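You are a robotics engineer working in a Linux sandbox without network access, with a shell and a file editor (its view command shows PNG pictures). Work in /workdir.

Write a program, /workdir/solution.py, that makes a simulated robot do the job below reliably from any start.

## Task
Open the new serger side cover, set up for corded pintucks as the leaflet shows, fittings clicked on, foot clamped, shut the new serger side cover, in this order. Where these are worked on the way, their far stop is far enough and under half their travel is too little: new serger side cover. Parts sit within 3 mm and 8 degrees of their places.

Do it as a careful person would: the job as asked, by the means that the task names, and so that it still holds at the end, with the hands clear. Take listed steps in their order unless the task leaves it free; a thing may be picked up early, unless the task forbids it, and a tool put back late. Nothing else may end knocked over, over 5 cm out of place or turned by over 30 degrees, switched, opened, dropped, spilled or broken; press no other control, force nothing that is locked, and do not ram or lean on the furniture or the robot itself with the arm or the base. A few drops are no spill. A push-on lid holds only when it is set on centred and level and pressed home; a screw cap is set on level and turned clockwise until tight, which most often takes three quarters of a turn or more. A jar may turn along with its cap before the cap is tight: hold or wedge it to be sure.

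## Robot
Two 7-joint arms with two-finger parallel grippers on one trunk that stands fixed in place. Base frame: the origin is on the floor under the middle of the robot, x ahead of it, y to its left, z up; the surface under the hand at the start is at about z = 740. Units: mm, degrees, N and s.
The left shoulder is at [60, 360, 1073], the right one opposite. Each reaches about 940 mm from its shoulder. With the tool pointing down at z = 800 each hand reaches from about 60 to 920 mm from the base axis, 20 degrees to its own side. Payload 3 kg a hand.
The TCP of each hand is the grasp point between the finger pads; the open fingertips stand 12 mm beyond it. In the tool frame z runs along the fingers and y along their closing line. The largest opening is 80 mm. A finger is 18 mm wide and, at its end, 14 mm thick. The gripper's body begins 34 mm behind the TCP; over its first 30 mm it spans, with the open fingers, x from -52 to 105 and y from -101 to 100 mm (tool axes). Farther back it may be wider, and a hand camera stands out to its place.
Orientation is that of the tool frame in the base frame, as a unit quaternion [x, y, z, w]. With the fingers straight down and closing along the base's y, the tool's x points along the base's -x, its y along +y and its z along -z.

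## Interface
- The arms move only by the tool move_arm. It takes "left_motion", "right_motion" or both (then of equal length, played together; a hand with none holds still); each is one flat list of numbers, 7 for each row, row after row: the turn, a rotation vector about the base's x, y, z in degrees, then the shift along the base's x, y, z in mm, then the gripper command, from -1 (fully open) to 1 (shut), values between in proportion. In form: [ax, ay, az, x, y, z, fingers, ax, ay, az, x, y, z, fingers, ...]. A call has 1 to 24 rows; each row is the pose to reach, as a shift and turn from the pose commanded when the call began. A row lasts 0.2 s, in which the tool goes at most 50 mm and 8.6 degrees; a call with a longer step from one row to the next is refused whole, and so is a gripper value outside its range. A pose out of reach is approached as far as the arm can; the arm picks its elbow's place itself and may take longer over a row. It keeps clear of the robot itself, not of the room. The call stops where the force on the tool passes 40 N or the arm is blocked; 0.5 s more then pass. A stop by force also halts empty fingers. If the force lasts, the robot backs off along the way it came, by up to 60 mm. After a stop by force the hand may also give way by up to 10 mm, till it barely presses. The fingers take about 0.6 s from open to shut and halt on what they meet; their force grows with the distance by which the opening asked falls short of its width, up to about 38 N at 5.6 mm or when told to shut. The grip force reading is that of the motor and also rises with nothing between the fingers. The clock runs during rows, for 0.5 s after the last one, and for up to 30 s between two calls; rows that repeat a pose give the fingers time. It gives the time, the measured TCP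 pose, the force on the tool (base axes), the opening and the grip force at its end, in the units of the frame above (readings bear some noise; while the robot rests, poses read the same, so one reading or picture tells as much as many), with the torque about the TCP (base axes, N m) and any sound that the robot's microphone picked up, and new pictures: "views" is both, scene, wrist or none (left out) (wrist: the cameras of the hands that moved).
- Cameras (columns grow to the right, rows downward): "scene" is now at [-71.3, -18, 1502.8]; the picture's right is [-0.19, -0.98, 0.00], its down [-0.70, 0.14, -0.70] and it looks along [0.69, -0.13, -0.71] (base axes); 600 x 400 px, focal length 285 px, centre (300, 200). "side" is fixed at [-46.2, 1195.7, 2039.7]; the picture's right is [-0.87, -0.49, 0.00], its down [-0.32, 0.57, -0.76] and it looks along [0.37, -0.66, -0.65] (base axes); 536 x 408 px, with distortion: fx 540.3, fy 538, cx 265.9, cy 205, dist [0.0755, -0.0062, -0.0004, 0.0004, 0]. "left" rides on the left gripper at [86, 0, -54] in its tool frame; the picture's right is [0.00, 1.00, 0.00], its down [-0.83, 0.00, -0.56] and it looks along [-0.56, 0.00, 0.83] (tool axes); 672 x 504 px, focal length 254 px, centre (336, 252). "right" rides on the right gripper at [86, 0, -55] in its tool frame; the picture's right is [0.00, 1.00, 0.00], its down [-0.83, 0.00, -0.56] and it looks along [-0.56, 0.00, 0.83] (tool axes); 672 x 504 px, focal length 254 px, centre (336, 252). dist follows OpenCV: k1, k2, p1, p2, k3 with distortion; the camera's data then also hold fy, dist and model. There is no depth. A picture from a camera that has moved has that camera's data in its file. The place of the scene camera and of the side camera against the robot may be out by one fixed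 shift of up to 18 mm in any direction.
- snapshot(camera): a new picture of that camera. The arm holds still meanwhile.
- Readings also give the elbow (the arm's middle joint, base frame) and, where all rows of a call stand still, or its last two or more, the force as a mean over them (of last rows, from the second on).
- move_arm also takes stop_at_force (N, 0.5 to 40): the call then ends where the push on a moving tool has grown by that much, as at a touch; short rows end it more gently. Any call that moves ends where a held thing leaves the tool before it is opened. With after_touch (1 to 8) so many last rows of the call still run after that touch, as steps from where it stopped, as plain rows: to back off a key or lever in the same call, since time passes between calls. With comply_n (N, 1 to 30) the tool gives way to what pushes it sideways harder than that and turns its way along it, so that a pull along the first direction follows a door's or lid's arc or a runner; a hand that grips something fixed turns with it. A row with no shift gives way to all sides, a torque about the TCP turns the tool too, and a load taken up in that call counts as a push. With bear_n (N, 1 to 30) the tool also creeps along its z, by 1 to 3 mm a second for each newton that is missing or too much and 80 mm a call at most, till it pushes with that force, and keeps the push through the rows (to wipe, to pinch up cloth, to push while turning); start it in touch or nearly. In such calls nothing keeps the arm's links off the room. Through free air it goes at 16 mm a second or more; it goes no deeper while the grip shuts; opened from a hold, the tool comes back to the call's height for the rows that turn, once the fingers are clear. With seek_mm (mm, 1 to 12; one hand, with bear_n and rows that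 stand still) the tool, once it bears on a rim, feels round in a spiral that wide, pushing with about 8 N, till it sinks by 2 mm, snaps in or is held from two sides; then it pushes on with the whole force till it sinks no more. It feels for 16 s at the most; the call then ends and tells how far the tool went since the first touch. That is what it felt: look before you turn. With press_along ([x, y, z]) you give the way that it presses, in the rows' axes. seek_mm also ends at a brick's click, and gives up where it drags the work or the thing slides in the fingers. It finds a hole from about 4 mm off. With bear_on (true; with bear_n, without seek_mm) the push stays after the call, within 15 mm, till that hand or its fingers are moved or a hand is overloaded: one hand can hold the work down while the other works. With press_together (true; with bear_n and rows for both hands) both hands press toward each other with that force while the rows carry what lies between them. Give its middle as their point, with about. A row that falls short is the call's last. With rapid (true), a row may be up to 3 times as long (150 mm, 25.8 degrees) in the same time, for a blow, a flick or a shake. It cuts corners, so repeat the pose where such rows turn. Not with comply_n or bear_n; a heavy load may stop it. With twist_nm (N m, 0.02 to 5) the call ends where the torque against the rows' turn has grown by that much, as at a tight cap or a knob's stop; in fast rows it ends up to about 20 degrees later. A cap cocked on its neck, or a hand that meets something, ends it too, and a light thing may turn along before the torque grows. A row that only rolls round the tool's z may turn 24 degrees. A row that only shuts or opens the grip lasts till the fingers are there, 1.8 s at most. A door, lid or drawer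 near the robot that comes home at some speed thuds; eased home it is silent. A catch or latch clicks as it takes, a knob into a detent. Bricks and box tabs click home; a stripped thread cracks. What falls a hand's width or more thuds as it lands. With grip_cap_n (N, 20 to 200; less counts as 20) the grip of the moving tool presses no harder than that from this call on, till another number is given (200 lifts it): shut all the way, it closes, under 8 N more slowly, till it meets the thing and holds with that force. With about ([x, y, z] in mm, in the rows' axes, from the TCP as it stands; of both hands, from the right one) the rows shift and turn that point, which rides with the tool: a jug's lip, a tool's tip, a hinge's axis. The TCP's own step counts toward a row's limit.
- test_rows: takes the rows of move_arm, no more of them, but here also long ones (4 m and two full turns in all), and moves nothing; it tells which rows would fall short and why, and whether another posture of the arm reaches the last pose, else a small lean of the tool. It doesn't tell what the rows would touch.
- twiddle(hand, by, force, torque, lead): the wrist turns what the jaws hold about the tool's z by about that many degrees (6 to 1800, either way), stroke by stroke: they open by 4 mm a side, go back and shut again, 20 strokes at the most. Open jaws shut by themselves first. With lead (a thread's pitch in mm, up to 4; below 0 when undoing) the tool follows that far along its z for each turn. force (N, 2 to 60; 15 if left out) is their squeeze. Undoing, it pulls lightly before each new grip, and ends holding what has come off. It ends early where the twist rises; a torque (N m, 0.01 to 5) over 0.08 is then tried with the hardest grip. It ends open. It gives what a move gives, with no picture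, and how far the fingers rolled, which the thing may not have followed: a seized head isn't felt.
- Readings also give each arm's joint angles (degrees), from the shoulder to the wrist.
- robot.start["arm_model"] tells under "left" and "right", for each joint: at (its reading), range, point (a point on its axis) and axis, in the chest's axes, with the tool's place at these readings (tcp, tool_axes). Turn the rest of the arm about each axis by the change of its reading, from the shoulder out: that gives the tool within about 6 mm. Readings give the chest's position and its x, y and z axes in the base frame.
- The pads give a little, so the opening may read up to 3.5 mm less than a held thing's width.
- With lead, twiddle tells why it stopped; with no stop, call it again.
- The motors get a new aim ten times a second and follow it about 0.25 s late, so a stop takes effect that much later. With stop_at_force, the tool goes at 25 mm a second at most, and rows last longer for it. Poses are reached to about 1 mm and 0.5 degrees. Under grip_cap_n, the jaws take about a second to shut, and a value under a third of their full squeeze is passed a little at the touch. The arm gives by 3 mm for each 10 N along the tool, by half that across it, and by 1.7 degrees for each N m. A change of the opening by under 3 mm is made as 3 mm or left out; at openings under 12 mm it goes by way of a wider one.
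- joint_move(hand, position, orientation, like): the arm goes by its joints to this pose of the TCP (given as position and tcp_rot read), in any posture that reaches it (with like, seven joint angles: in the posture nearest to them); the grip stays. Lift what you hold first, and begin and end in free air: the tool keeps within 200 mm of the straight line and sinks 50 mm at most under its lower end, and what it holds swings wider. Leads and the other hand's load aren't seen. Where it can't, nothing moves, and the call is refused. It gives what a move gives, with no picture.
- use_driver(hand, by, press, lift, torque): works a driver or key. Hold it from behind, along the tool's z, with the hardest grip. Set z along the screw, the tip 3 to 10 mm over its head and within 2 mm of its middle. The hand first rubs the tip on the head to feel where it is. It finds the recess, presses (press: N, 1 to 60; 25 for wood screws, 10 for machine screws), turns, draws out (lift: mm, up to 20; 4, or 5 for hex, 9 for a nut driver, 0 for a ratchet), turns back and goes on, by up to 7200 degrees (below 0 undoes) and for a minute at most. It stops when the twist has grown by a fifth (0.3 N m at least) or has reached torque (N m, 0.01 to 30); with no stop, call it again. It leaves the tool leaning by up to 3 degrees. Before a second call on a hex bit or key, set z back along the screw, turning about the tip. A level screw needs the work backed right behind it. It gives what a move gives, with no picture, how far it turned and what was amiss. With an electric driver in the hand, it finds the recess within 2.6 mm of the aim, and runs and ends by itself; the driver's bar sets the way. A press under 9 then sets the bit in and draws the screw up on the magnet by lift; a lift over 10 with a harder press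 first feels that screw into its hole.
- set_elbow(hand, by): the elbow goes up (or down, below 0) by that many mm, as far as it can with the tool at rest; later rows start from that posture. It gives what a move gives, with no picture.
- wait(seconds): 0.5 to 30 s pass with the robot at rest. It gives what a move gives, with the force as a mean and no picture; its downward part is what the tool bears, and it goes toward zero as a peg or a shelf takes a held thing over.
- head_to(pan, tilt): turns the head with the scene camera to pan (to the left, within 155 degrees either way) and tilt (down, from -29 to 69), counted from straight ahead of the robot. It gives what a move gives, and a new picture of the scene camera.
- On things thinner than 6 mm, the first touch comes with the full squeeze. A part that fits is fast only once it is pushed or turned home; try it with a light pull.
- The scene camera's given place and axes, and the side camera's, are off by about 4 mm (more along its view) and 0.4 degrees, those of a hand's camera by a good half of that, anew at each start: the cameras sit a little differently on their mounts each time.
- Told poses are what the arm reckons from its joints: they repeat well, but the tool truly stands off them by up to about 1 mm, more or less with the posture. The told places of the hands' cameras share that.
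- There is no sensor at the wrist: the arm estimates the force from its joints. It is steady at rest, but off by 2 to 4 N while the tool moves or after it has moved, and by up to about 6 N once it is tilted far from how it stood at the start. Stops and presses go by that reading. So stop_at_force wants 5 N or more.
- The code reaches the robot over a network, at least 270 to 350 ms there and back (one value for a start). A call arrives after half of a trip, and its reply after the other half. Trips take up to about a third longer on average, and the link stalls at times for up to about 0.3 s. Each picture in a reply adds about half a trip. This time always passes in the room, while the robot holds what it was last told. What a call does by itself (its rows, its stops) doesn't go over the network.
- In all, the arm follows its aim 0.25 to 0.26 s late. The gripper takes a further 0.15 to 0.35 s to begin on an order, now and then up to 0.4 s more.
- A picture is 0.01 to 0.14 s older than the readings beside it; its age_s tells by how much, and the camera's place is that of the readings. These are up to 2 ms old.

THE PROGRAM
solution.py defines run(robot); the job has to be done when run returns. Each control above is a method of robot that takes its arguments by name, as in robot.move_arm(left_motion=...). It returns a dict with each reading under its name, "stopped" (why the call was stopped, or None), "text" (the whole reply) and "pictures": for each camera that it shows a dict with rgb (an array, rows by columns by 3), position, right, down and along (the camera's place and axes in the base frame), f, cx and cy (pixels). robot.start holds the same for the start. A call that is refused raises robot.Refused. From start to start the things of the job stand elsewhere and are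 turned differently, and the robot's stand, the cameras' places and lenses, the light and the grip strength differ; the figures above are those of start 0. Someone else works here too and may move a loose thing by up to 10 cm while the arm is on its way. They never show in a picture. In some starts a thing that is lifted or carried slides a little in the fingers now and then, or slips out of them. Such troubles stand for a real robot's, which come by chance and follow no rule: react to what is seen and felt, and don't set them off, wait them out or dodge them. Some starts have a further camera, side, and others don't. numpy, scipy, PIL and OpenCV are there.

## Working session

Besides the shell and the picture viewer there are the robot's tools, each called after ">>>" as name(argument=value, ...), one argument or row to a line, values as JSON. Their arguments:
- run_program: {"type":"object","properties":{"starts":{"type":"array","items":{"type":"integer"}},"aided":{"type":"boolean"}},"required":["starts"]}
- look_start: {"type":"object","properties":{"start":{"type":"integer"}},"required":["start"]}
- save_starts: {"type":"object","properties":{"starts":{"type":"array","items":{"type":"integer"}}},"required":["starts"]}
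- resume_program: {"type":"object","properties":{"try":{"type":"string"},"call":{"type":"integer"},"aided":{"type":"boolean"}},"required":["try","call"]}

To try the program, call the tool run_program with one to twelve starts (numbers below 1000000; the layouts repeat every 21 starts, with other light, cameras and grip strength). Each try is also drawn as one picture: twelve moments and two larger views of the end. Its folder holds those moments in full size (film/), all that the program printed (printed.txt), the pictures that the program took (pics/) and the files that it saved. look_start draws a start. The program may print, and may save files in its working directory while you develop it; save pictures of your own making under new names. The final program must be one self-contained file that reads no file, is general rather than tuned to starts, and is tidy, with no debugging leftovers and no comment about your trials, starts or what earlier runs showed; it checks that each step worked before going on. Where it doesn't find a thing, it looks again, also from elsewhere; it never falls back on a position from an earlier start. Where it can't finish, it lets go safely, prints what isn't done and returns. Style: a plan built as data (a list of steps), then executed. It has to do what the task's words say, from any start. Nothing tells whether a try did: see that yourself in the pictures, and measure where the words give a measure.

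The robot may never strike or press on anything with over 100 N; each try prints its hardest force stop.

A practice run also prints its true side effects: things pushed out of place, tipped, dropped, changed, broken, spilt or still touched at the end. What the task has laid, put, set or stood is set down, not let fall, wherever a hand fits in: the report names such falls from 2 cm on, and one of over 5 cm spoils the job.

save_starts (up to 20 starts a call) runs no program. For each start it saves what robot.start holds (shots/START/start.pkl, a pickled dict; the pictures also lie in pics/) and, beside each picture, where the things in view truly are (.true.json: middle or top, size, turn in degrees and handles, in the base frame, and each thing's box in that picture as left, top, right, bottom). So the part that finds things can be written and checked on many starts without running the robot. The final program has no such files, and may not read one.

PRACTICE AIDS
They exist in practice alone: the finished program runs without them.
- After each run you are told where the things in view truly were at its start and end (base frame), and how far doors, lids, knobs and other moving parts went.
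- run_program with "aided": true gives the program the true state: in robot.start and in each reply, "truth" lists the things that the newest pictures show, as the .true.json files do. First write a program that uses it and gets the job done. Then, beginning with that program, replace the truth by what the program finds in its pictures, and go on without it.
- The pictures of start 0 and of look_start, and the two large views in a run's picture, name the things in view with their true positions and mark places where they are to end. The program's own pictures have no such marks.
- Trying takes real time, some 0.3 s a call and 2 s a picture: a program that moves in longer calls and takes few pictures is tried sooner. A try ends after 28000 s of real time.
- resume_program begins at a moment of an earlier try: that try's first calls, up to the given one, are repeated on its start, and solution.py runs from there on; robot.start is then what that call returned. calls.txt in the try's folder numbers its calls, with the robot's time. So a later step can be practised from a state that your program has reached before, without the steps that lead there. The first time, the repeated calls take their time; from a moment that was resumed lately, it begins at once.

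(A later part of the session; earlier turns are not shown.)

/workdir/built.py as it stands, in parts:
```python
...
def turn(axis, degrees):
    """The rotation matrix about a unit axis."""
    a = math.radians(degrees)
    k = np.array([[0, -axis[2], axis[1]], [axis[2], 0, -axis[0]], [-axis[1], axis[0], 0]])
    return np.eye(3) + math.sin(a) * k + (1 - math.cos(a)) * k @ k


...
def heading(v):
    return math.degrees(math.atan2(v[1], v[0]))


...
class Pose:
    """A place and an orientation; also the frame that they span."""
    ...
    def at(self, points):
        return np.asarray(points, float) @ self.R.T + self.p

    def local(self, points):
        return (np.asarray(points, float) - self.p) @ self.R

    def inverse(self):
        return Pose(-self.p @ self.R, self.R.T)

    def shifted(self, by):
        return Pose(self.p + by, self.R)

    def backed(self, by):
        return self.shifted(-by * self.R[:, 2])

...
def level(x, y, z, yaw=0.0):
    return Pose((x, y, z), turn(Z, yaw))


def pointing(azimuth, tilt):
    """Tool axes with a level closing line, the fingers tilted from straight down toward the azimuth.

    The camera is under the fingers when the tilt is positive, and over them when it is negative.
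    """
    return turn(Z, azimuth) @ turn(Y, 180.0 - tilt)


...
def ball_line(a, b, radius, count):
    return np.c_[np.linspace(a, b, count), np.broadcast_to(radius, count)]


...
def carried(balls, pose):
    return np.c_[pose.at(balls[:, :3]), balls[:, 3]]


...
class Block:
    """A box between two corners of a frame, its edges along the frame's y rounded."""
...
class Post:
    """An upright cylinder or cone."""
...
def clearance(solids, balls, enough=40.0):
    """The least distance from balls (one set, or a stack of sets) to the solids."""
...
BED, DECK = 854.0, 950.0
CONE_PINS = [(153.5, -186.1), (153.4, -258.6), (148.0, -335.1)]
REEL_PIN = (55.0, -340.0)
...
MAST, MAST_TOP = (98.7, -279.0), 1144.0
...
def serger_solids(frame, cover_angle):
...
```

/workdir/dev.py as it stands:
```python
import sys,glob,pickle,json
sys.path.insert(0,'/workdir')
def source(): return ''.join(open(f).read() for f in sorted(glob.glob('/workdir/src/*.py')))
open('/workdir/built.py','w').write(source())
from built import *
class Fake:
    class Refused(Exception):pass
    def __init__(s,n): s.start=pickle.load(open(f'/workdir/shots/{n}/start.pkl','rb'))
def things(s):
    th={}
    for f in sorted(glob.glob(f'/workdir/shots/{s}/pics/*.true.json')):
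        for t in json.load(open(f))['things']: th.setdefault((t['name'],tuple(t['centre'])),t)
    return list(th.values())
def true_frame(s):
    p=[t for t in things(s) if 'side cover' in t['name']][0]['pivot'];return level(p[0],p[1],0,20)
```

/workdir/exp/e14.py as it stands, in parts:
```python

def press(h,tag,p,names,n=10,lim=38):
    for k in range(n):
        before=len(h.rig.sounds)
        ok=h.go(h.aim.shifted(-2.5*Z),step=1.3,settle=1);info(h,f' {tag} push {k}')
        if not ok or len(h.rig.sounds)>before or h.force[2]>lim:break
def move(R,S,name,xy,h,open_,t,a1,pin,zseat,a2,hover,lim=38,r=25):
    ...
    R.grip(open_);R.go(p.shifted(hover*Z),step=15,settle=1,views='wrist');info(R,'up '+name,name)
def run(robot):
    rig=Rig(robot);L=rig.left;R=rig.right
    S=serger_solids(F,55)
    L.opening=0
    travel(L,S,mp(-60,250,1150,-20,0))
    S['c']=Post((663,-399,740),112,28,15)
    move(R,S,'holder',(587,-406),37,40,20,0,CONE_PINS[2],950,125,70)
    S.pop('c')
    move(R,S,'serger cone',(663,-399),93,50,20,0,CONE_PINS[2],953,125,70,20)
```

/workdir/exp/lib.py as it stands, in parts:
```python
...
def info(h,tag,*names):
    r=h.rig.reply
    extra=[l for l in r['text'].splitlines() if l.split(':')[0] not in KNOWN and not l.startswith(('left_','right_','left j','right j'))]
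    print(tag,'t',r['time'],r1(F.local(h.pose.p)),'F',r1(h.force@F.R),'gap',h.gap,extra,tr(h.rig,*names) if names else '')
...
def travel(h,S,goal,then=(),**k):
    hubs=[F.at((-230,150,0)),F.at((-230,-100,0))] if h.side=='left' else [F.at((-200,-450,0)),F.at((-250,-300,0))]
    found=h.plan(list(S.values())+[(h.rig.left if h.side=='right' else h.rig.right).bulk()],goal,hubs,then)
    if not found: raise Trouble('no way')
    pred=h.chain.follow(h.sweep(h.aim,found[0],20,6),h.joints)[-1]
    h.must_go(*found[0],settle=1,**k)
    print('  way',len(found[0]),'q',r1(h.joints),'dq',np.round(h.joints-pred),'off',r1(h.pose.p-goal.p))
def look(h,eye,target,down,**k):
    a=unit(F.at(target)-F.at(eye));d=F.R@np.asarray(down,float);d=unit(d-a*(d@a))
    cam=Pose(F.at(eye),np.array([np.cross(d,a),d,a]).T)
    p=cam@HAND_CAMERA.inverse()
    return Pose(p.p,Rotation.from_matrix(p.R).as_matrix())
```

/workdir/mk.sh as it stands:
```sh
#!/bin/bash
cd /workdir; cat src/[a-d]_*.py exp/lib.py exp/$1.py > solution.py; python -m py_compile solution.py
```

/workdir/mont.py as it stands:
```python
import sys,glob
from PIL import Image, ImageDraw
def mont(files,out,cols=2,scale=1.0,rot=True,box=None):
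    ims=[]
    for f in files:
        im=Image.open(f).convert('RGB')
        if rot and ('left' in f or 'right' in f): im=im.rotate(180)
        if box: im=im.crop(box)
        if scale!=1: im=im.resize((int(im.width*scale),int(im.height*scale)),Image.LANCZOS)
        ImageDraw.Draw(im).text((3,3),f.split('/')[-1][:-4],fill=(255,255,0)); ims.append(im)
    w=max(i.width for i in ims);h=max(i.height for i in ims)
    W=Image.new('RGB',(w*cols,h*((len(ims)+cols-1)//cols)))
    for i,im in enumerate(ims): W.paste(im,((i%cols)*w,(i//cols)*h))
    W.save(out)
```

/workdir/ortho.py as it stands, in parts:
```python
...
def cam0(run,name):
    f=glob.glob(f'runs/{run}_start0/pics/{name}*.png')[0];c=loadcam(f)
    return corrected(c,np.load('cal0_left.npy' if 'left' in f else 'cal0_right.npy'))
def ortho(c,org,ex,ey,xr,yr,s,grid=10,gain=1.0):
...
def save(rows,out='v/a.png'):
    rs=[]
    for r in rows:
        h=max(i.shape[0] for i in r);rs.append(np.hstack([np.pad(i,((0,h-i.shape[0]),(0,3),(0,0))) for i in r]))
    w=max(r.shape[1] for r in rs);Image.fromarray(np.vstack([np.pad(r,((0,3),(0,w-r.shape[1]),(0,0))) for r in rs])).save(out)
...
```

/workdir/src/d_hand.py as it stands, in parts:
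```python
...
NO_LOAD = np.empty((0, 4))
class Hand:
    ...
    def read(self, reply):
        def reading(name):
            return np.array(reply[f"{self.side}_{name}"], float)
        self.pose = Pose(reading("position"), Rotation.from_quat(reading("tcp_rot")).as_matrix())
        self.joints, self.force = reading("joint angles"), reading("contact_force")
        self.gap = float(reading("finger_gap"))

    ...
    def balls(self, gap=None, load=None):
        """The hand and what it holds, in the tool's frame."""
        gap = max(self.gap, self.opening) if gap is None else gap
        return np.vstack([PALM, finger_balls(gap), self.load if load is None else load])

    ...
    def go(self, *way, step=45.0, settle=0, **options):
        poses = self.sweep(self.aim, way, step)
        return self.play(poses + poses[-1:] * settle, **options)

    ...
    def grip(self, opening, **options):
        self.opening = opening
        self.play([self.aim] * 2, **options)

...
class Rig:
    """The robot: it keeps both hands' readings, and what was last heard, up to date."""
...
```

>>> resume_program(
  try="019_start0",
  call=115,
  aided=true,
)

```text
start 0: the program ran to its end; ended at 347 s after 34 calls; force stops 0; side effects: none; picture: runs/021_start0/film.png
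truly, at the start (base frame, mm): new serger side cover middle [479.0, 31.0, 809.0], turned to -0.0 degrees (shut 0.0, open 55.0); corded tuck foot middle [593.0, 250.0, 764.0], turned -81.0 degrees; cone holder middle [605.0, -250.0, 762.0], turned -110.0 degrees; serger cone middle [760.0, -444.0, 796.0], turned -95.0 degrees; cone holder middle [587.0, -406.0, 762.0], turned -95.0 degrees; serger cone middle [675.0, -543.0, 796.0], turned -88.0 degrees; cone holder middle [547.0, -521.0, 762.0], turned -95.0 degrees; serger cone middle [663.0, -399.0, 796.0], turned -106.0 degrees; cord reel middle [394.0, -301.0, 758.0], turned -106.0 degrees; pintuck guide middle [605.0, 200.0, 763.0], turned -81.0 degrees; reel cap middle [512.0, -310.0, 746.0], turned -103.0 degrees; thread bar middle [830.0, -279.0, 840.0], turned -177.0 degrees; new serger stitch length dial middle [622.0, -233.0, 962.0], turned to 90.0 degrees (shut 0.0, open 180.0); new serger hem selector middle [571.0, -182.0, 964.0], slid to -0.0 (shut 0.0, open 14.0); new serger presser foot lever middle [491.0, 98.0, 912.0], turned to 0.0 degrees (shut 0.0, open 50.0); new serger speed slider middle [526.0, -50.0, 959.0], slid to 0.0 (shut 0.0, open 20.0)
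truly, at the end (base frame, mm): new serger side cover middle [461.0, 79.0, 806.0], turned to 55.0 degrees (shut 0.0, open 55.0); corded tuck foot middle [514.0, -7.0, 859.0], turned -71.0 degrees; cone holder middle [605.0, -250.0, 762.0], turned -110.0 degrees; serger cone middle [760.0, -444.0, 796.0], turned -95.0 degrees; cone holder middle [772.0, -194.0, 971.0], turned 30.0 degrees; serger cone middle [675.0, -543.0, 796.0], turned -88.0 degrees; cone holder middle [547.0, -521.0, 762.0], turned -95.0 degrees; serger cone middle [772.0, -195.0, 1009.0], turned 20.0 degrees; cord reel middle [394.0, -301.0, 758.0], turned -106.0 degrees; pintuck guide middle [470.0, -18.0, 856.0], turned -70.0 degrees; reel cap middle [512.0, -310.0, 746.0], turned -103.0 degrees; thread bar middle [830.0, -279.0, 840.0], turned -177.0 degrees; new serger stitch length dial middle [622.0, -233.0, 962.0], turned to 90.0 degrees (shut 0.0, open 180.0); new serger threading door middle [574.0, -181.0, 850.0], turned to -0.0 degrees (shut 0.0, open 85.0); new serger presser foot lever middle [496.0, 100.0, 900.0], turned to 50.0 degrees (shut 0.0, open 50.0); new serger presser bar middle [550.0, 7.0, 892.0], slid to 6.5 (shut 0.0, open 7.0)
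truly, parts that move: new serger side cover turns from 0 (shut) to 55 (open) degrees: -0 at the start, -0 to 55 on the way, 55 at the end; new serger stitch length dial turns from 0 (shut) to 180 (open) degrees: 90 at the start, 90 to 90 on the way, 90 at the end; new serger hem selector slides from 0 (shut) to 14 (open) mm: -0 at the start, -0 to -0 on the way, -0 at the end; new serger presser foot lever turns from 0 (shut) to 50 (open) degrees: 0 at the start, 0 to 50 on the way, 50 at the end; new serger speed slider slides from 0 (shut) to 20 (open) mm: 0 at the start, 0 to 0 on the way, 0 at the end; new serger needle bar slides from 0 (shut) to 14 (open) mm: -0 at the start, -0 to -0 on the way, -0 at the end; new serger feed dog slides from 0 (shut) to 5 (open) mm: 0 at the start, 0 to 0 on the way, 0 at the end; new serger presser bar slides from 0 (shut) to 7 (open) mm: 6.5 at the start, 6.5 to 6.5 on the way, 6.5 at the end
 row 19 (right hand): the force on the tool changed by as much as was asked; the commanded pose now lies on the row's line, as far along as the tool got"] 
base z 950.1
 holder push 0 t 290.4 [147.7, -335.0, 987.1] F [1.1, 1.4, 6.8] gap 26.6 [] 
 holder push 1 t 291.8 [147.7, -335.0, 987.1] F [0.5, 1.7, 10.3] gap 26.6 [] 
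 holder push 2 t 293.4 [147.7, -335.0, 987.0] F [0.6, 1.7, 13.6] gap 26.6 [] 
 holder push 3 t 294.9 [147.8, -335.1, 986.9] F [-1.4, 2.0, 18.7] gap 26.6 [] 
 holder push 4 t 296.4 [147.9, -335.0, 986.8] F [-3.8, 2.9, 22.7] gap 26.6 [] 
 holder push 5 t 297.8 [147.9, -335.1, 986.8] F [-5.3, 3.0, 27.8] gap 26.6 [] 
 holder push 6 t 299.3 [147.9, -335.1, 986.8] F [-5.7, 2.7, 30.4] gap 26.6 [] 
 holder push 7 t 300.9 [148.0, -335.4, 986.2] F [-6.9, 2.8, 34.5] gap 26.6 [] 
 holder push 8 t 302.4 [148.1, -335.9, 984.5] F [-5.5, 1.7, 35.8] gap 27.0 [] 
 holder push 9 t 303.9 [148.1, -336.4, 982.2] F [-6.3, 1.7, 35.2] gap 27.4 [] 
base z 945.2
up holder t 308.8 [147.5, -335.3, 1057.0] F [-0.6, 0.6, -0.8] gap 40.3 [] [('one holder', [-27.7, -330.5, 762.0], -110.0, 0), ('one holder', [147.4, -334.6, 971.0], 30.0, 0), ('one holder', [-174.9, -565.3, 762.0], -95.0, 0)]
  way 3 q [54.6, 35.9, -56.9, 123.8, 67.3, 29.0, -50.5] dq [ 3.  2. -3. -0.  4.  2. -2.] off [-0.7, -1.3, 0.0]
grip serger cone t 320.8 [-24.5, -490.8, 832.6] F [-0.9, 1.4, 1.3] gap 38.0 [] 
  way 3 q [17.4, 56.6, -34.8, 27.9, 46.6, 110.2, -119.2] dq [-3.  2.  2. -5. -0.  2.  1.] off [-0.5, -1.2, -0.2]
over serger cone t 328.9 [147.1, -336.1, 1115.8] F [0.1, 0.3, -0.9] gap 37.6 [] 
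touch serger cone t 334.1 [148.0, -335.4, 1048.3] F [0.6, 0.8, 0.9] gap 37.6 ["stopped in row 19 (right hand): the force on the tool changed by as much as was asked; the commanded pose now lies on the row's line, as far along as the tool got"] 
base z 955.3
 serger cone push 0 t 335.7 [148.0, -335.5, 1048.3] F [-0.0, 1.4, 4.3] gap 37.6 [] 
 serger cone push 1 t 337.2 [147.9, -335.5, 1048.3] F [-0.4, 1.0, 9.8] gap 37.6 [] 
 serger cone push 2 t 338.7 [148.0, -335.5, 1048.3] F [-0.7, 1.4, 13.7] gap 37.6 [] 
 serger cone push 3 t 340.2 [148.0, -335.5, 1048.3] F [1.3, 1.6, 16.9] gap 37.6 [] 
 serger cone push 4 t 341.7 [148.0, -335.5, 1048.3] F [-1.2, 2.6, 22.4] gap 37.6 [] 
base z 955.3
up serger cone t 346.7 [147.5, -335.8, 1115.7] F [-0.3, 1.1, 0.1] gap 49.4 [] [('erger cone', [51.6, -565.8, 796.0], -95.0, 0), ('erger cone', [-62.1, -629.7, 796.0], -88.0, 0), ('erger cone', [148.0, -335.9, 1009.0], 20.0, 0)]
```

```bash
cd /workdir; tail -n 1 runs/021_start0/calls.txt; python - <<'E'
s=open('exp/e14.py').read()
s=s[:s.index('def run(robot)')].replace("n=10,lim=38","n=14,lim=38")
s+='''def run(robot):
    rig=Rig(robot);L=rig.left;R=rig.right
    L.opening=0;R.opening=50
    S=serger_solids(F,55)
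    S['c']=Post(F.at((*CONE_PINS[2],952)),112,28,15)
    S['bar']=Block(level(830,-279,0,3),(-130,-15,740),(130,15,930))
    S['c1']=Post((760,-444,740),112,28,15);S['c2']=Post((675,-543,740),112,28,15)
    for eye,t in (((60,-480,1020),(150,-421,900)),((130,-560,990),(150,-421,880)),((-20,-440,940),(136,-421,850))):
        try: travel(R,S,look(R,eye,t,(0,0,1)),views='wrist')
        except Trouble as e: print(e)
    S.pop('pin 3')
    move(R,S,'cord reel',(394,-301),26,52,30,20,REEL_PIN,949,100,70,20,21)
    S['r']=Post(F.at((*REEL_PIN,949)),36,21)
    move(R,S,'reel cap',(512,-310),19,30,30,60,REEL_PIN,985,100,40,38,17)
'''
open('exp/e15.py','w').write(s)
E
./mk.sh e15; python - <<'E'
from dev import *
for s in range(21):
    F=true_frame(s)
    b=[t for t in things(s) if t['name']=='thread bar']
    if not b: print(s,None);continue
    b=b[0];d=turn(Z,b['yaw']+180)[:,0];st=np.array(b['centre'])-40*d
    print(s,F.p[:2],'stem',st[:2].round(),F.local(st)[:2].round(),'arm',round(heading(d)),b['tilt'],b['foot_top_z'],'mast',F.at((*MAST,0))[:2].round())
E
```

```text
149 346.7 s move_arm
0 [518.  70.] stem [ 790. -281.] [ 136. -423.] arm 3 1 [750.0, 929.0] mast [ 706. -158.]
1 [518.  70.] stem [ 936. -312.] [ 262. -502.] arm 26 1 [750.0, 929.0] mast [ 706. -158.]
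2 [568. 120.] stem [ 891. -374.] [ 135. -574.] arm 26 1 [750.0, 929.0] mast [ 756. -108.]
3 [468. 120.] stem [ 806. -280.] [ 181. -492.] arm 32 1 [750.0, 929.0] mast [ 656. -108.]
4 [468.  20.] stem [ 878. -311.] [ 272. -452.] arm 5 1 [750.0, 929.0] mast [ 656. -208.]
5 [468. 120.] stem [ 751. -383.] [  94. -569.] arm -29 1 [750.0, 929.0] mast [ 656. -108.]
6 [518. -30.] stem [ 811. -476.] [ 123. -519.] arm -15 1 [750.0, 929.0] mast [ 706. -258.]
7 [518.  70.] stem [ 814. -281.] [ 158. -431.] arm -4 1 [750.0, 929.0] mast [ 706. -158.]
8 [468. 120.] stem [ 898. -270.] [ 271. -513.] arm 26 1 [750.0, 929.0] mast [ 656. -108.]
9 [518. 170.] stem [ 862. -193.] [ 199. -459.] arm 9 1 [750.0, 929.0] mast [706. -58.]
10 [468.  20.] stem [ 851. -393.] [ 219. -520.] arm -26 1 [750.0, 929.0] mast [ 656. -208.]
11 [518.  70.] stem [ 880. -310.] [ 210. -481.] arm 0 1 [750.0, 929.0] mast [ 706. -158.]
12 [468.  20.] stem [ 763. -339.] [ 154. -438.] arm 21 1 [750.0, 929.0] mast [ 656. -208.]
13 [618. 170.] stem [ 912. -341.] [ 101. -581.] arm 21 1 [750.0, 929.0] mast [806. -58.]
14 [518. 170.] stem [ 888. -219.] [ 215. -492.] arm 3 1 [750.0, 929.0] mast [706. -58.]
15 [518. 170.] stem [ 933. -187.] [ 268. -478.] arm -30 1 [750.0, 929.0] mast [706. -58.]
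16 [468. 120.] stem [ 877. -224.] [ 267. -463.] arm 27 1 [750.0, 929.0] mast [ 656. -108.]
17 [618. -30.] stem [ 934. -458.] [ 151. -511.] arm -8 1 [750.0, 929.0] mast [ 806. -258.]
18 [518. 170.] stem [ 864. -250.] [ 181. -513.] arm 0 1 [750.0, 929.0] mast [706. -58.]
19 [418. -30.] stem [ 713. -392.] [ 153. -441.] arm 18 1 [750.0, 929.0] mast [ 606. -258.]
20 [518.  70.] stem [ 938. -322.] [ 261. -512.] arm -2 1 [750.0, 929.0] mast [ 706. -158.]
```

>>> resume_program(
  try="021_start0",
  call=149,
  aided=true,
)

```text
start 0: the program crashed; ended at 382 s after 9 calls; force stops 1, the hardest at 46 N; side effects: tuck reel is still touched; picture: runs/022_start0/film.png
truly, at the start (base frame, mm): new serger side cover middle [479.0, 31.0, 809.0], turned to -0.0 degrees (shut 0.0, open 55.0); corded tuck foot middle [593.0, 250.0, 764.0], turned -81.0 degrees; cone holder middle [605.0, -250.0, 762.0], turned -110.0 degrees; serger cone middle [760.0, -444.0, 796.0], turned -95.0 degrees; cone holder middle [587.0, -406.0, 762.0], turned -95.0 degrees; serger cone middle [675.0, -543.0, 796.0], turned -88.0 degrees; cone holder middle [547.0, -521.0, 762.0], turned -95.0 degrees; serger cone middle [663.0, -399.0, 796.0], turned -106.0 degrees; cord reel middle [394.0, -301.0, 758.0], turned -106.0 degrees; pintuck guide middle [605.0, 200.0, 763.0], turned -81.0 degrees; reel cap middle [512.0, -310.0, 746.0], turned -103.0 degrees; thread bar middle [830.0, -279.0, 840.0], turned -177.0 degrees; new serger stitch length dial middle [622.0, -233.0, 962.0], turned to 90.0 degrees (shut 0.0, open 180.0); new serger hem selector middle [571.0, -182.0, 964.0], slid to -0.0 (shut 0.0, open 14.0); new serger presser foot lever middle [491.0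, 98.0, 912.0], turned to 0.0 degrees (shut 0.0, open 50.0); new serger speed slider middle [526.0, -50.0, 959.0], slid to 0.0 (shut 0.0, open 20.0)
truly, at the end (base frame, mm): new serger side cover middle [461.0, 79.0, 806.0], turned to 55.0 degrees (shut 0.0, open 55.0); corded tuck foot middle [514.0, -7.0, 859.0], turned -71.0 degrees; cone holder middle [605.0, -250.0, 762.0], turned -110.0 degrees; serger cone middle [760.0, -444.0, 796.0], turned -95.0 degrees; cone holder middle [772.0, -194.0, 971.0], turned 30.0 degrees; serger cone middle [675.0, -543.0, 796.0], turned -88.0 degrees; cone holder middle [547.0, -521.0, 762.0], turned -95.0 degrees; serger cone middle [772.0, -196.0, 1009.0], turned 20.0 degrees; cord reel middle [676.0, -243.0, 1030.0], turned -28.0 degrees; pintuck guide middle [470.0, -18.0, 856.0], turned -70.0 degrees; reel cap middle [512.0, -310.0, 746.0], turned -103.0 degrees; thread bar middle [830.0, -279.0, 840.0], turned -177.0 degrees; new serger stitch length dial middle [622.0, -233.0, 962.0], turned to 90.0 degrees (shut 0.0, open 180.0); new serger threading door middle [574.0, -181.0, 850.0], turned to -0.0 degrees (shut 0.0, open 85.0); new serger differential feed lever middle [615.0, -235.0, 811.0], turned to -0.0 degrees (shut -15.0, open 38.0); new serger handwheel middle [703.0, -200.0, 804.0], turned to 0.0 degrees (shut 0.0, open 360.0)
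truly, parts that move: new serger side cover turns from 0 (shut) to 55 (open) degrees: -0 at the start, -0 to 55 on the way, 55 at the end; new serger stitch length dial turns from 0 (shut) to 180 (open) degrees: 90 at the start, 90 to 90 on the way, 90 at the end; new serger hem selector slides from 0 (shut) to 14 (open) mm: -0 at the start, -0 to -0 on the way, -0 at the end; new serger presser foot lever turns from 0 (shut) to 50 (open) degrees: 0 at the start, 0 to 50 on the way, 50 at the end; new serger speed slider slides from 0 (shut) to 20 (open) mm: 0 at the start, 0 to 0 on the way, 0 at the end; new serger needle bar slides from 0 (shut) to 14 (open) mm: -0 at the start, -0 to -0 on the way, -0 at the end; new serger feed dog slides from 0 (shut) to 5 (open) mm: 0 at the start, 0 to 0 on the way, 0 at the end; new serger presser bar slides from 0 (shut) to 7 (open) mm: 6.5 at the start, 6.5 to 6.5 on the way, 6.5 at the end
  way 3 q [17.4, 37.3, -17.0, 80.9, 18.7, 59.3, -58.2] dq [-0.  0.  0. -0. -0.  0.  0.] off [-0.3, 0.6, 0.1]
  way 1 q [1.4, 47.5, -3.5, 62.6, 20.6, 75.2, -109.2] dq [-1.  0.  1. -0. -1.  0.  0.] off [-0.5, 0.5, 0.7]
no way
  way 3 q [11.0, 3.3, 1.6, 157.2, 160.6, 11.2, -167.5] dq [ 1. -0. -1.  0. -0.  0.  0.] off [-0.3, 0.4, 0.9]
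grip cord reel t 372.6 [-243.4, -306.3, 767.0] F [-1.0, 1.4, 1.0] gap 41.8 [] 
Traceback (most recent call last):
  File "solution.py", line 536, in run
    move(R,S,'cord reel',(394,-301),26,52,30,20,REEL_PIN,949,100,70,20,21)
    ~~~~^^^^^^^^^^^^^^^^^^^^^^^^^^^^^^^^^^^^^^^^^^^^^^^^^^^^^^^^^^^^^^^^^^
  File "solution.py", line 518, in move
    travel(R,S,p.shifted(hover*Z),views='wrist');info(R,'over '+name);R.load=NO_LOAD
    ~~~~~~^^^^^^^^^^^^^^^^^^^^^^^^^^^^^^^^^^^^^^
  File "solution.py", line 496, in travel
    h.must_go(*found[0],settle=1,**k)
    ~~~~~~~~~^^^^^^^^^^^^^^^^^^^^^^^^
  File "solution.py", line 404, in must_go
    raise Trouble(f"the {self.side} hand was stopped: {self.rig.halt}")
<run_path>.Trouble: the right hand was stopped: stopped in row 22 (right hand): the force on the tool passed its limit at 46 N (the readings are from after the stop); the commanded pose is now the measured one
```

```bash
cd /workdir && ls runs/022_start0/film runs/022_start0/pics; tail -n 10 runs/022_start0/calls.txt; python - <<'E'
from PIL import Image
im=Image.open('runs/022_start0/film.png');print(im.size)
im.crop((0,400,1280,1000)).save('v/a.png')
E
```

```text
runs/022_start0/film:
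00_260s.png
01_274s.png
02_274s.png
03_289s.png
04_305s.png
05_305s.png
06_324s.png
07_324s.png
08_342s.png
09_366s.png
10_366s.png
11_382s.png

runs/022_start0/pics:
196_right.json
196_right.png
198_right.json
198_right.png
199_right.json
199_right.png
202_right.json
202_right.png
204_right.json
204_right.png
206_right.json
206_right.png
149 346.8 s move_arm
150 353.9 s move_arm
151 356.6 s move_arm
152 359.4 s move_arm
153 365.6 s move_arm
154 366.6 s move_arm
155 370.5 s move_arm
156 372.6 s move_arm
157 375.3 s move_arm
158 381.7 s move_arm
(1280, 1000)
```

View /workdir/v/a.png

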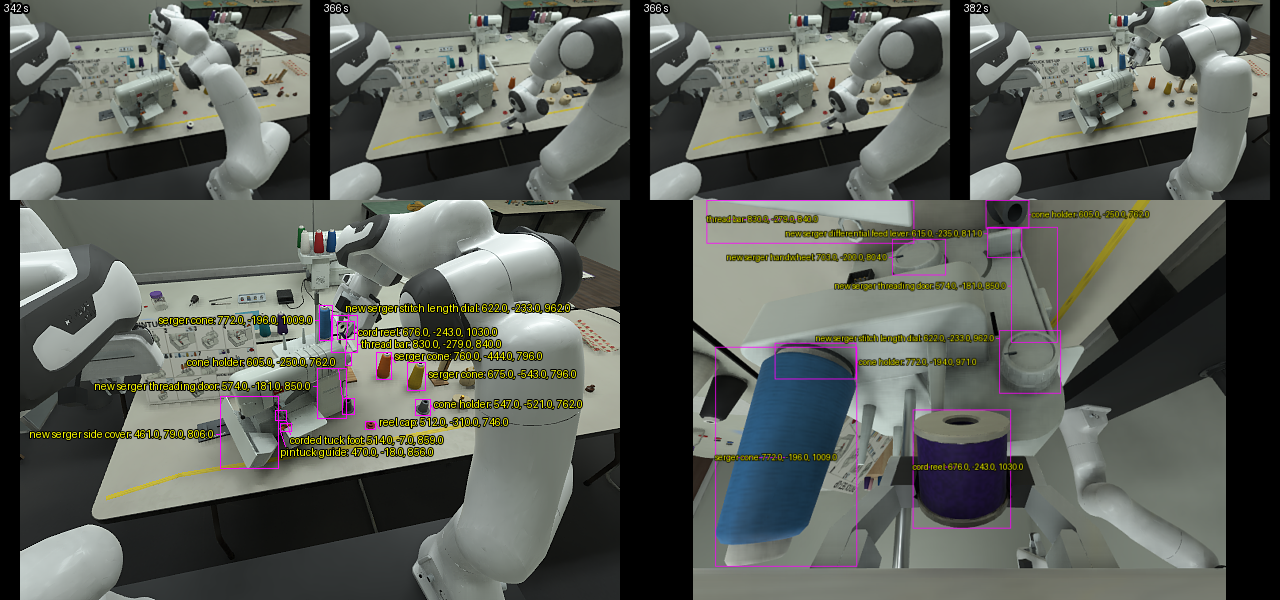

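```bash
cd /workdir && python - <<'E'
from mont import *
mont(['runs/022_start0/pics/198_right.png','runs/022_start0/pics/199_right.png'],'v/a.png',cols=2)
E
```

```text
(no output)
```

View /workdir/v/a.png

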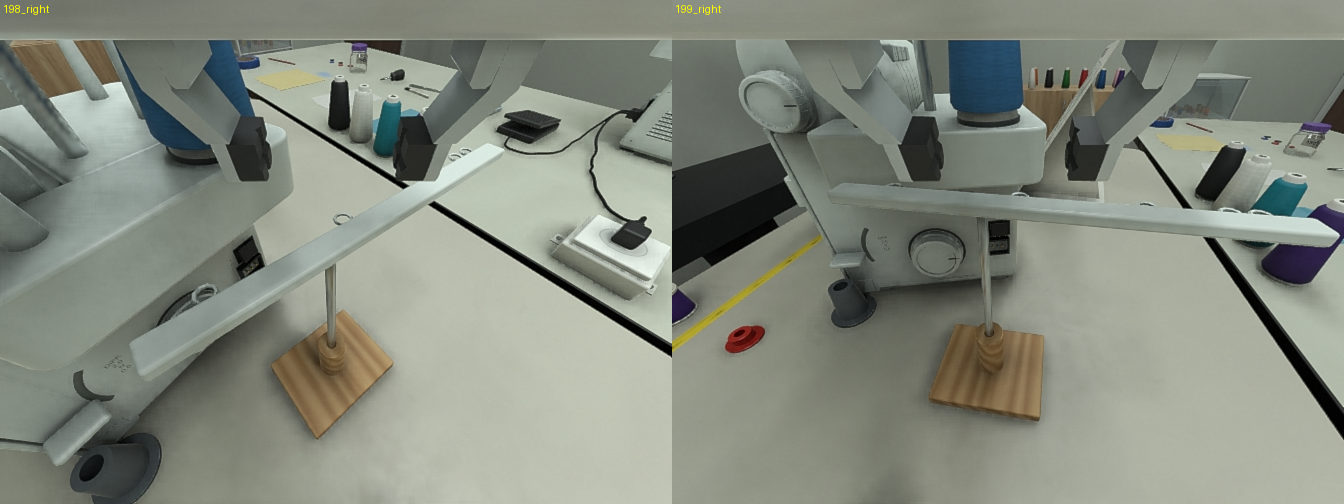

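```bash
cd /workdir && python - <<'E'
from ortho import *
a=cam0('022','198_right');b=cam0('022','199_right')
ex=np.array([np.cos(np.radians(3)),np.sin(np.radians(3)),0]);ey=np.cross(Z,ex)
def t(c,z,xr,yr,s,**k): return ortho(c,[790,-281,z],ex,ey,xr,yr,s,**k)
save([[t(a,928,(-110,190),(40,-30),4,grid=10)],[t(b,928,(-110,190),(40,-30),4,grid=10)],
 [t(a,750,(-50,50),(50,-50),3),t(b,750,(-50,50),(50,-50),3),t(a,805,(-25,25),(25,-25),6,grid=5),t(b,805,(-25,25),(25,-25),6,grid=5)],
 [ortho(b,[790,-281,0],ex,Z,(-110,190),(945,900),4)]])
E
```

```text
(no output)
```

View /workdir/v/a.png

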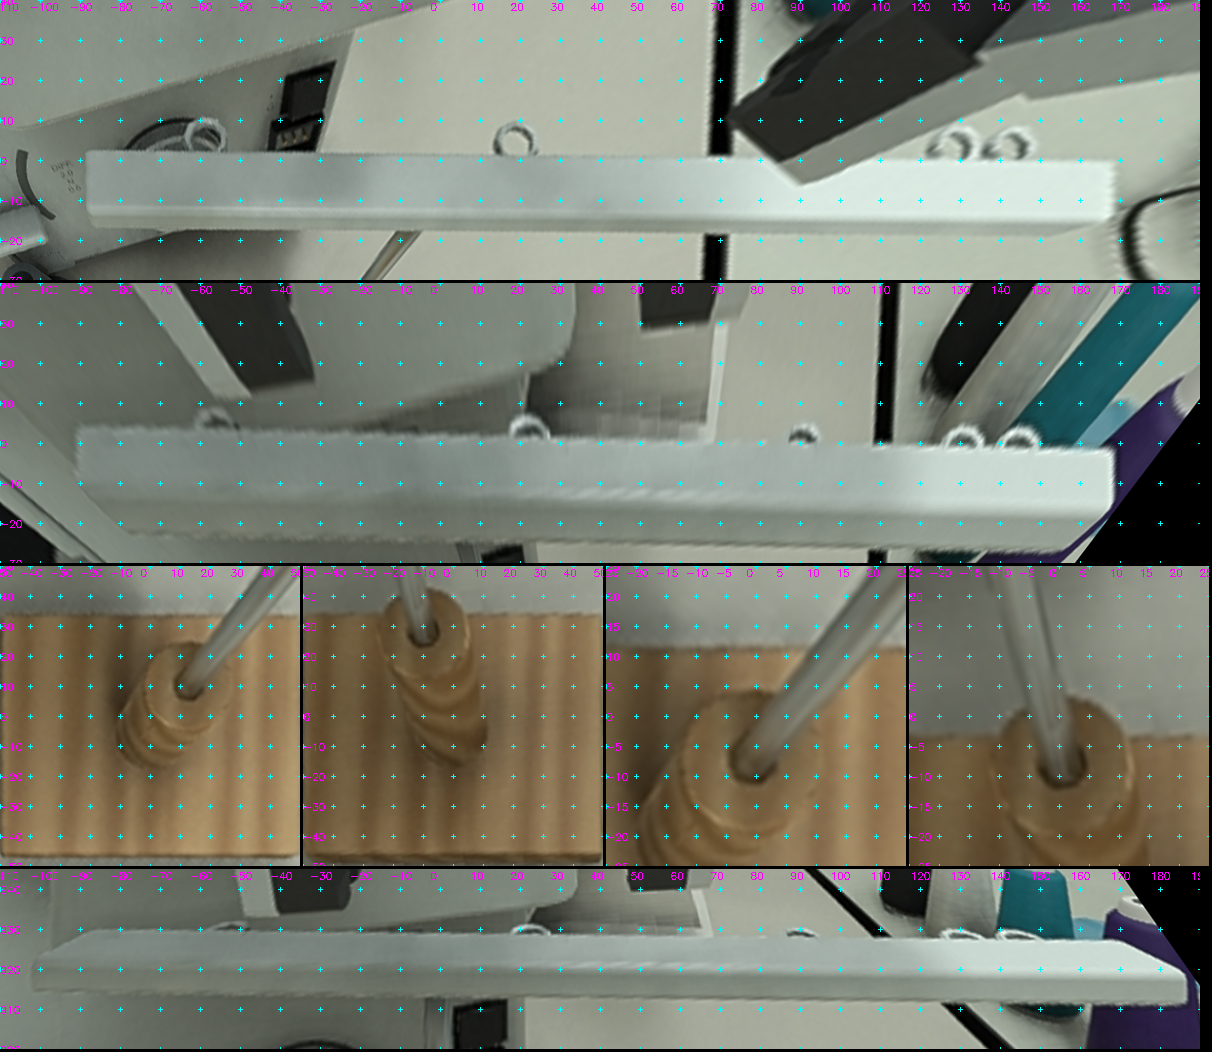

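```bash
cd /workdir; cat > t_bar.py <<'E'
from dev import *
import sys
def reach(hand,p):
    f=p.p-207*p.R[:,2];d=hand.chain.points[0]-f;a=d@p.R[:,2]
    return np.hypot(a,np.sqrt(d@d-a*a)-88)
def spans(a):
    a=sorted(a);out=[]
    for x in a:
        if out and x-out[-1][1]<=5: out[-1][1]=x
        else: out.append([x,x])
    return ','.join(f'{p}..{q}' for p,q in out)
for s in range(21):
    rig=Rig(Fake(s));F=true_frame(s)
    b=[t for t in things(s) if t['name']=='thread bar'][0]
    B=level(*b['centre'][:2],0,b['yaw']+180);B=Pose(B.at((-40,-6.5,0)),B.R)
    S=serger_solids(F,55)
    for j in range(3): S[f'c{j}']=Post(F.at((*CONE_PINS[j],DECK+3)),112,28.5,14.5)
    S['r']=Post(F.at((*REEL_PIN,DECK)),50,21)
    S['base']=Block(B,(-40,-40,740),(40,40,750));S['post']=Post(B.at((0,0,750)),55,12)
    own=[Block(B,(-90,-8,915),(170,21,930))]
    S=list(S.values());h=rig.right;balls=h.balls(30)
    print(s,'arm',round(B.yaw),end=' | ')
    for tilt,z in ((80,850),(60,830),(45,826),(-80,826),(-60,826),(-45,826),(-80,880),(60,880),(45,870)):
        pk=[];pl=[]
        for rel in range(-180,180,5):
            p=Pose(B.at((0,0,z)),pointing(B.yaw+rel,tilt))
            if clearance(own,carried(balls,p))<3: continue
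            ps=[p,p.shifted(70*Z),p.backed(40)]
            if max(reach(h,x) for x in ps)<708 and clearance(S,[carried(balls,x) for x in ps]).min()>3: pk.append(rel)
            p=Pose(F.at((*MAST,1144+z-750)),pointing(110+rel,tilt));ps=[p.shifted(15*Z),p.shifted(-40*Z)]
            if max(reach(h,x) for x in ps)<708 and clearance(S,[carried(balls,x) for x in ps]).min()>3: pl.append(rel)
        both=set(pk)&set(pl)
        if both: print(f'{tilt}/{z}: {spans(both)}',end='  ')
        elif tilt==80: print(f'[pick {spans(pk)} place {spans(pl)}]',end=' ')
    print()
E
python t_bar.py
```

```text
0 arm 3 | [pick 55..90 place -135..-45] 
1 arm 26 | [pick  place -135..-45] 
2 arm 26 | 80/850: -55..-45  60/830: -55..-55  
3 arm 32 | [pick 30..55 place -135..-45] 
4 arm 5 | [pick 30..65 place -135..-45,150..150] 
5 arm -29 | [pick 30..125 place -135..-45] 60/830: -80..-80  
6 arm -15 | [pick 30..85 place -135..-45,150..150] 
7 arm -4 | [pick 55..90 place -135..-45] 
8 arm 26 | [pick 30..40 place -135..-45] 
9 arm 9 | [pick 30..70 place -135..-45] 
10 arm -26 | [pick 30..100 place -135..-45,150..150] 
11 arm 0 | [pick 30..70 place -135..-45] 
12 arm 21 | [pick 30..75 place -135..-45,150..150] 
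13 arm 21 | 80/850: -55..-45  60/830: -55..-55  
14 arm 3 | [pick 30..65 place -135..-45] 
15 arm -30 | [pick 45..85 place -135..-45] 
16 arm 27 | [pick 30..45 place -135..-45] 
17 arm -8 | [pick 30..45 place -135..-45] 
18 arm 0 | [pick 30..75 place -135..-45] 
19 arm 18 | 80/850: 30..35  60/830: 35..35  
20 arm -2 | [pick 30..50 place -135..-45] 
```

```bash
cd /workdir && python - <<'E'
s=open('exp/e15.py').read()
s=s[:s.index('    for eye,t in')]
s+='''    R.opening=0;R.load=carried(np.array([(0,0,-8,24)]),Pose((0,0,0),R.aim.R.T))
    p=Pose(F.at((*REEL_PIN,949+26)),pointing(100,30))
    travel(R,S,p.shifted(85*Z),views='wrist');info(R,'over reel');R.load=NO_LOAD
    R.go(p.shifted(-4*Z),step=4,stop_at_force=6,views='wrist');info(R,'touch');print('base',R.pose.p[2]-27)
    press(R,'reel',p,(),lim=25)
    R.go(R.pose,settle=1);R.grip(50);R.go(p.shifted(80*Z),step=15,settle=1,views='wrist');info(R,'up','cord reel')
    S['r']=Post(F.at((*REEL_PIN,949)),36,21)
    move(R,S,'reel cap',(512,-310),19,30,30,60,REEL_PIN,985,100,45,38,9)
'''
open('exp/e16.py','w').write(s)
E
./mk.sh e16
```

```text
(no output)
```

>>> resume_program(
  try="022_start0",
  call=157,
  aided=true,
)

```text
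start 0: the program ran to its end; ended at 434 s after 24 calls; force stops 0; side effects: none; picture: runs/023_start0/film.png
truly, at the start (base frame, mm): new serger side cover middle [479.0, 31.0, 809.0], turned to -0.0 degrees (shut 0.0, open 55.0); corded tuck foot middle [593.0, 250.0, 764.0], turned -81.0 degrees; cone holder middle [605.0, -250.0, 762.0], turned -110.0 degrees; serger cone middle [760.0, -444.0, 796.0], turned -95.0 degrees; cone holder middle [587.0, -406.0, 762.0], turned -95.0 degrees; serger cone middle [675.0, -543.0, 796.0], turned -88.0 degrees; cone holder middle [547.0, -521.0, 762.0], turned -95.0 degrees; serger cone middle [663.0, -399.0, 796.0], turned -106.0 degrees; cord reel middle [394.0, -301.0, 758.0], turned -106.0 degrees; pintuck guide middle [605.0, 200.0, 763.0], turned -81.0 degrees; reel cap middle [512.0, -310.0, 746.0], turned -103.0 degrees; thread bar middle [830.0, -279.0, 840.0], turned -177.0 degrees; new serger stitch length dial middle [622.0, -233.0, 962.0], turned to 90.0 degrees (shut 0.0, open 180.0); new serger hem selector middle [571.0, -182.0, 964.0], slid to -0.0 (shut 0.0, open 14.0); new serger presser foot lever middle [491.0, 98.0, 912.0], turned to 0.0 degrees (shut 0.0, open 50.0); new serger speed slider middle [526.0, -50.0, 959.0], slid to 0.0 (shut 0.0, open 20.0)
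truly, at the end (base frame, mm): new serger side cover middle [461.0, 79.0, 806.0], turned to 55.0 degrees (shut 0.0, open 55.0); corded tuck foot middle [514.0, -7.0, 859.0], turned -71.0 degrees; cone holder middle [605.0, -250.0, 762.0], turned -110.0 degrees; serger cone middle [760.0, -444.0, 796.0], turned -95.0 degrees; cone holder middle [772.0, -194.0, 971.0], turned 30.0 degrees; serger cone middle [675.0, -543.0, 796.0], turned -88.0 degrees; cone holder middle [547.0, -521.0, 762.0], turned -95.0 degrees; serger cone middle [772.0, -196.0, 1009.0], turned 20.0 degrees; cord reel middle [686.0, -231.0, 967.0], turned -26.0 degrees; pintuck guide middle [470.0, -18.0, 856.0], turned -70.0 degrees; reel cap middle [685.0, -230.0, 991.0], turned -63.0 degrees; thread bar middle [830.0, -279.0, 840.0], turned -177.0 degrees; new serger stitch length dial middle [622.0, -233.0, 962.0], turned to 90.0 degrees (shut 0.0, open 180.0); new serger hem selector middle [571.0, -182.0, 964.0], slid to -0.0 (shut 0.0, open 14.0); new serger threading door middle [574.0, -181.0, 850.0], turned to -0.0 degrees (shut 0.0, open 85.0); new serger handwheel middle [703.0, -200.0, 804.0], turned to 0.0 degrees (shut 0.0, open 360.0)
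truly, parts that move: new serger side cover turns from 0 (shut) to 55 (open) degrees: -0 at the start, -0 to 55 on the way, 55 at the end; new serger stitch length dial turns from 0 (shut) to 180 (open) degrees: 90 at the start, 90 to 90 on the way, 90 at the end; new serger hem selector slides from 0 (shut) to 14 (open) mm: -0 at the start, -0 to -0 on the way, -0 at the end; new serger presser foot lever turns from 0 (shut) to 50 (open) degrees: 0 at the start, 0 to 50 on the way, 50 at the end; new serger speed slider slides from 0 (shut) to 20 (open) mm: 0 at the start, 0 to 0 on the way, 0 at the end; new serger handwheel turns from 0 (shut) to 360 (open) degrees: 0 at the start, 0 to 0 on the way, 0 at the end; new serger threading door turns from 0 (shut) to 85 (open) degrees: -0 at the start, -0 to -0 on the way, -0 at the end; new serger differential feed lever turns from -15 (shut) to 38 (open) degrees: -0 at the start, -0 to -0 on the way, -0 at the end
  way 3 q [34.3, 21.8, -35.9, 96.8, 43.5, 76.3, -115.0] dq [-2. -1.  3.  0. -1. -1.  1.] off [-0.4, -0.6, 0.1]
over reel t 382.3 [54.4, -340.5, 1060.1] F [-1.0, 1.0, 0.0] gap 41.8 [] 
touch t 388.2 [54.5, -339.9, 976.3] F [0.1, 1.0, 2.5] gap 41.8 ["stopped in row 23 (right hand): the force on the tool changed by as much as was asked; the commanded pose now lies on the row's line, as far along as the tool got"] 
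base 949.3
 reel push 0 t 389.8 [54.6, -339.9, 976.3] F [-0.6, 2.5, 5.5] gap 41.8 [] 
 reel push 1 t 391.3 [54.6, -339.9, 976.2] F [-4.3, 4.5, 13.6] gap 41.8 [] 
 reel push 2 t 392.7 [54.6, -339.9, 976.2] F [2.0, 4.1, 11.9] gap 41.8 [] 
 reel push 3 t 394.2 [54.7, -339.9, 976.2] F [-5.1, 5.9, 22.8] gap 41.8 [] 
 reel push 4 t 395.6 [55.0, -339.9, 976.0] F [-6.7, 4.4, 23.0] gap 41.8 [] 
 reel push 5 t 397.1 [55.0, -339.9, 975.8] F [-9.9, 6.9, 31.0] gap 41.8 [] 
up t 402.1 [55.4, -340.6, 1054.4] F [0.9, -0.5, -0.4] gap 49.8 [] [('cord reel', [54.9, -340.3, 967.0], -26.0, 0)]
  way 3 q [44.8, 19.0, -39.1, 144.0, 90.2, 34.4, -134.5] dq [-1. -0.  1. -0. -1. -0.  1.] off [0.5, -0.5, -0.7]
grip reel cap t 412.0 [-135.5, -355.6, 758.6] F [-0.3, 0.6, 1.7] gap 19.0 [] 
  way 3 q [35.4, 22.9, -37.0, 97.2, 44.3, 75.7, -116.1] dq [-2. -1.  3.  0. -1. -1.  1.] off [0.4, 0.2, -0.5]
over reel cap t 418.6 [55.5, -340.0, 1048.5] F [-0.1, 0.4, -1.0] gap 19.0 [] 
touch reel cap t 422.3 [54.7, -340.3, 1005.5] F [-0.1, 0.4, 1.2] gap 19.0 ["stopped in row 13 (right hand): the force on the tool changed by as much as was asked; the commanded pose now lies on the row's line, as far along as the tool got"] 
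base z 986.5
 reel cap push 0 t 424.0 [54.9, -340.2, 1005.4] F [-2.1, 0.4, 6.7] gap 19.0 [] 
 reel cap push 1 t 425.5 [54.9, -340.3, 1005.3] F [-2.6, 1.0, 10.7] gap 19.0 [] 
 reel cap push 2 t 427.1 [54.9, -340.4, 1005.3] F [-3.8, 1.6, 14.6] gap 19.0 [] 
 reel cap push 3 t 428.6 [54.6, -340.1, 1004.0] F [-6.9, 2.5, 19.6] gap 19.0 ['heard: snap'] 
base z 985.0
up reel cap t 433.2 [55.3, -339.7, 1048.8] F [-0.3, 0.9, -1.0] gap 30.0 [] [('reel cap', [54.3, -339.0, 991.0], -63.0, 0)]
```

```bash
cd /workdir; tail -n 1 runs/023_start0/calls.txt; python - <<'E'
s=open('exp/e15.py').read()
s=s[:s.index('    for eye,t in')]
s+='''    R.opening=30
    S['r']=Post(F.at((*REEL_PIN,949)),50,21)
    B=level(790.6,-287.5,0,3)
    S['bar']=Block(B,(-90,-8,915),(170,21,930));S['post']=Post(B.at((0,0,740)),65,12);S['base']=Block(B,(-40,-40,740),(40,40,750))
    S['stem']=Post(B.at((0,0,740)),180,3)
    S['c1']=Post((760,-444,740),112,28,15)
    g=Pose(B.at((0,0,862)),pointing(58,66))
    for az,t,z in ((58,66,862),(60,50,850),(60,40,850),(70,40,850),(80,40,850),(90,30,850)):
        g=Pose(B.at((0,0,z)),pointing(az,t));print(az,t,z,{k:round(float(c),1) for k in S if (c:=clearance([S[k]],carried(R.balls(30),g)))<10})
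'''
open('exp/e17.py','w').write(s)
E
./mk.sh e17; python - <<'E'
from dev import *
import runpy
runpy.run_path('solution.py')['run'](Fake(0))
E
```

```text
181 433.2 s move_arm
58 66 862 {'deck': 6.5, 'bar': 0.0}
60 50 850 {'deck': 5.1, 'bar': -9.9, 'stem': -0.9}
60 40 850 {'deck': -0.4, 'bar': -12.7, 'stem': -4.0}
70 40 850 {'bar': -11.8, 'stem': -4.0}
80 40 850 {'bar': -11.8, 'c1': 8.2, 'stem': -4.0}
90 30 850 {'bar': -11.8, 'stem': -3.9}
```

```bash
cd /workdir && python - <<'E'
s=open('exp/e17.py').read()
s=s[:s.index("    g=Pose(B.at((0,0,862))")]
s+='''    for name,a,b in (('c2',(675,-543),(470,-640)),('c1',(760,-444),(420,-560))):
        S.pop(name);R.opening=55
        g=Pose((*a,833),pointing(0,0));travel(R,S,g.shifted(60*Z));R.go(g,step=15,settle=1);R.grip(0)
        p=Pose((*b,833.5),g.R);R.go(g.shifted(130*Z),p.shifted(130*Z),p.shifted(10*Z),p,step=25,settle=2);R.grip(55);R.go(p.shifted(130*Z))
        S[name]=Post((*b,740),112,28,15)
    R.opening=30
    g=Pose(B.at((0,0,846)),pointing(63,78))
    travel(R,S,g.backed(45),views='wrist');info(R,'before')
    R.go(g,step=8,stop_at_force=8,settle=2,views='wrist');R.grip(0,views='wrist');info(R,'grip','thread bar')
    R.go(g.shifted(75*Z),step=6,settle=1,stop_at_force=15,views='wrist');info(R,'lift','thread bar')
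    R.go(R.aim.backed(60),step=15)
    for k in ('bar','stem'):S.pop(k)
    load=np.vstack([ball_line((-80,5,924),(160,5,924),16,14),ball_line((0,0,754),(0,0,915),4,20)])
    R.load=carried(load,g.inverse()@B)
    p=Pose(F.at((*MAST,1144+96)),pointing(60,78))
    travel(R,S,p.shifted(25*Z),views='wrist');info(R,'over','thread bar');R.load=NO_LOAD
    R.go(p.shifted(5*Z),step=5,settle=1,views='wrist');info(R,'near','thread bar')
    R.go(p.shifted(-110*Z),step=4,stop_at_force=6,views='wrist');info(R,'touch','thread bar');print('depth',p.p[2]-R.pose.p[2])
'''
open('exp/e17.py','w').write(s)
E
./mk.sh e17
```

```text
(no output)
```

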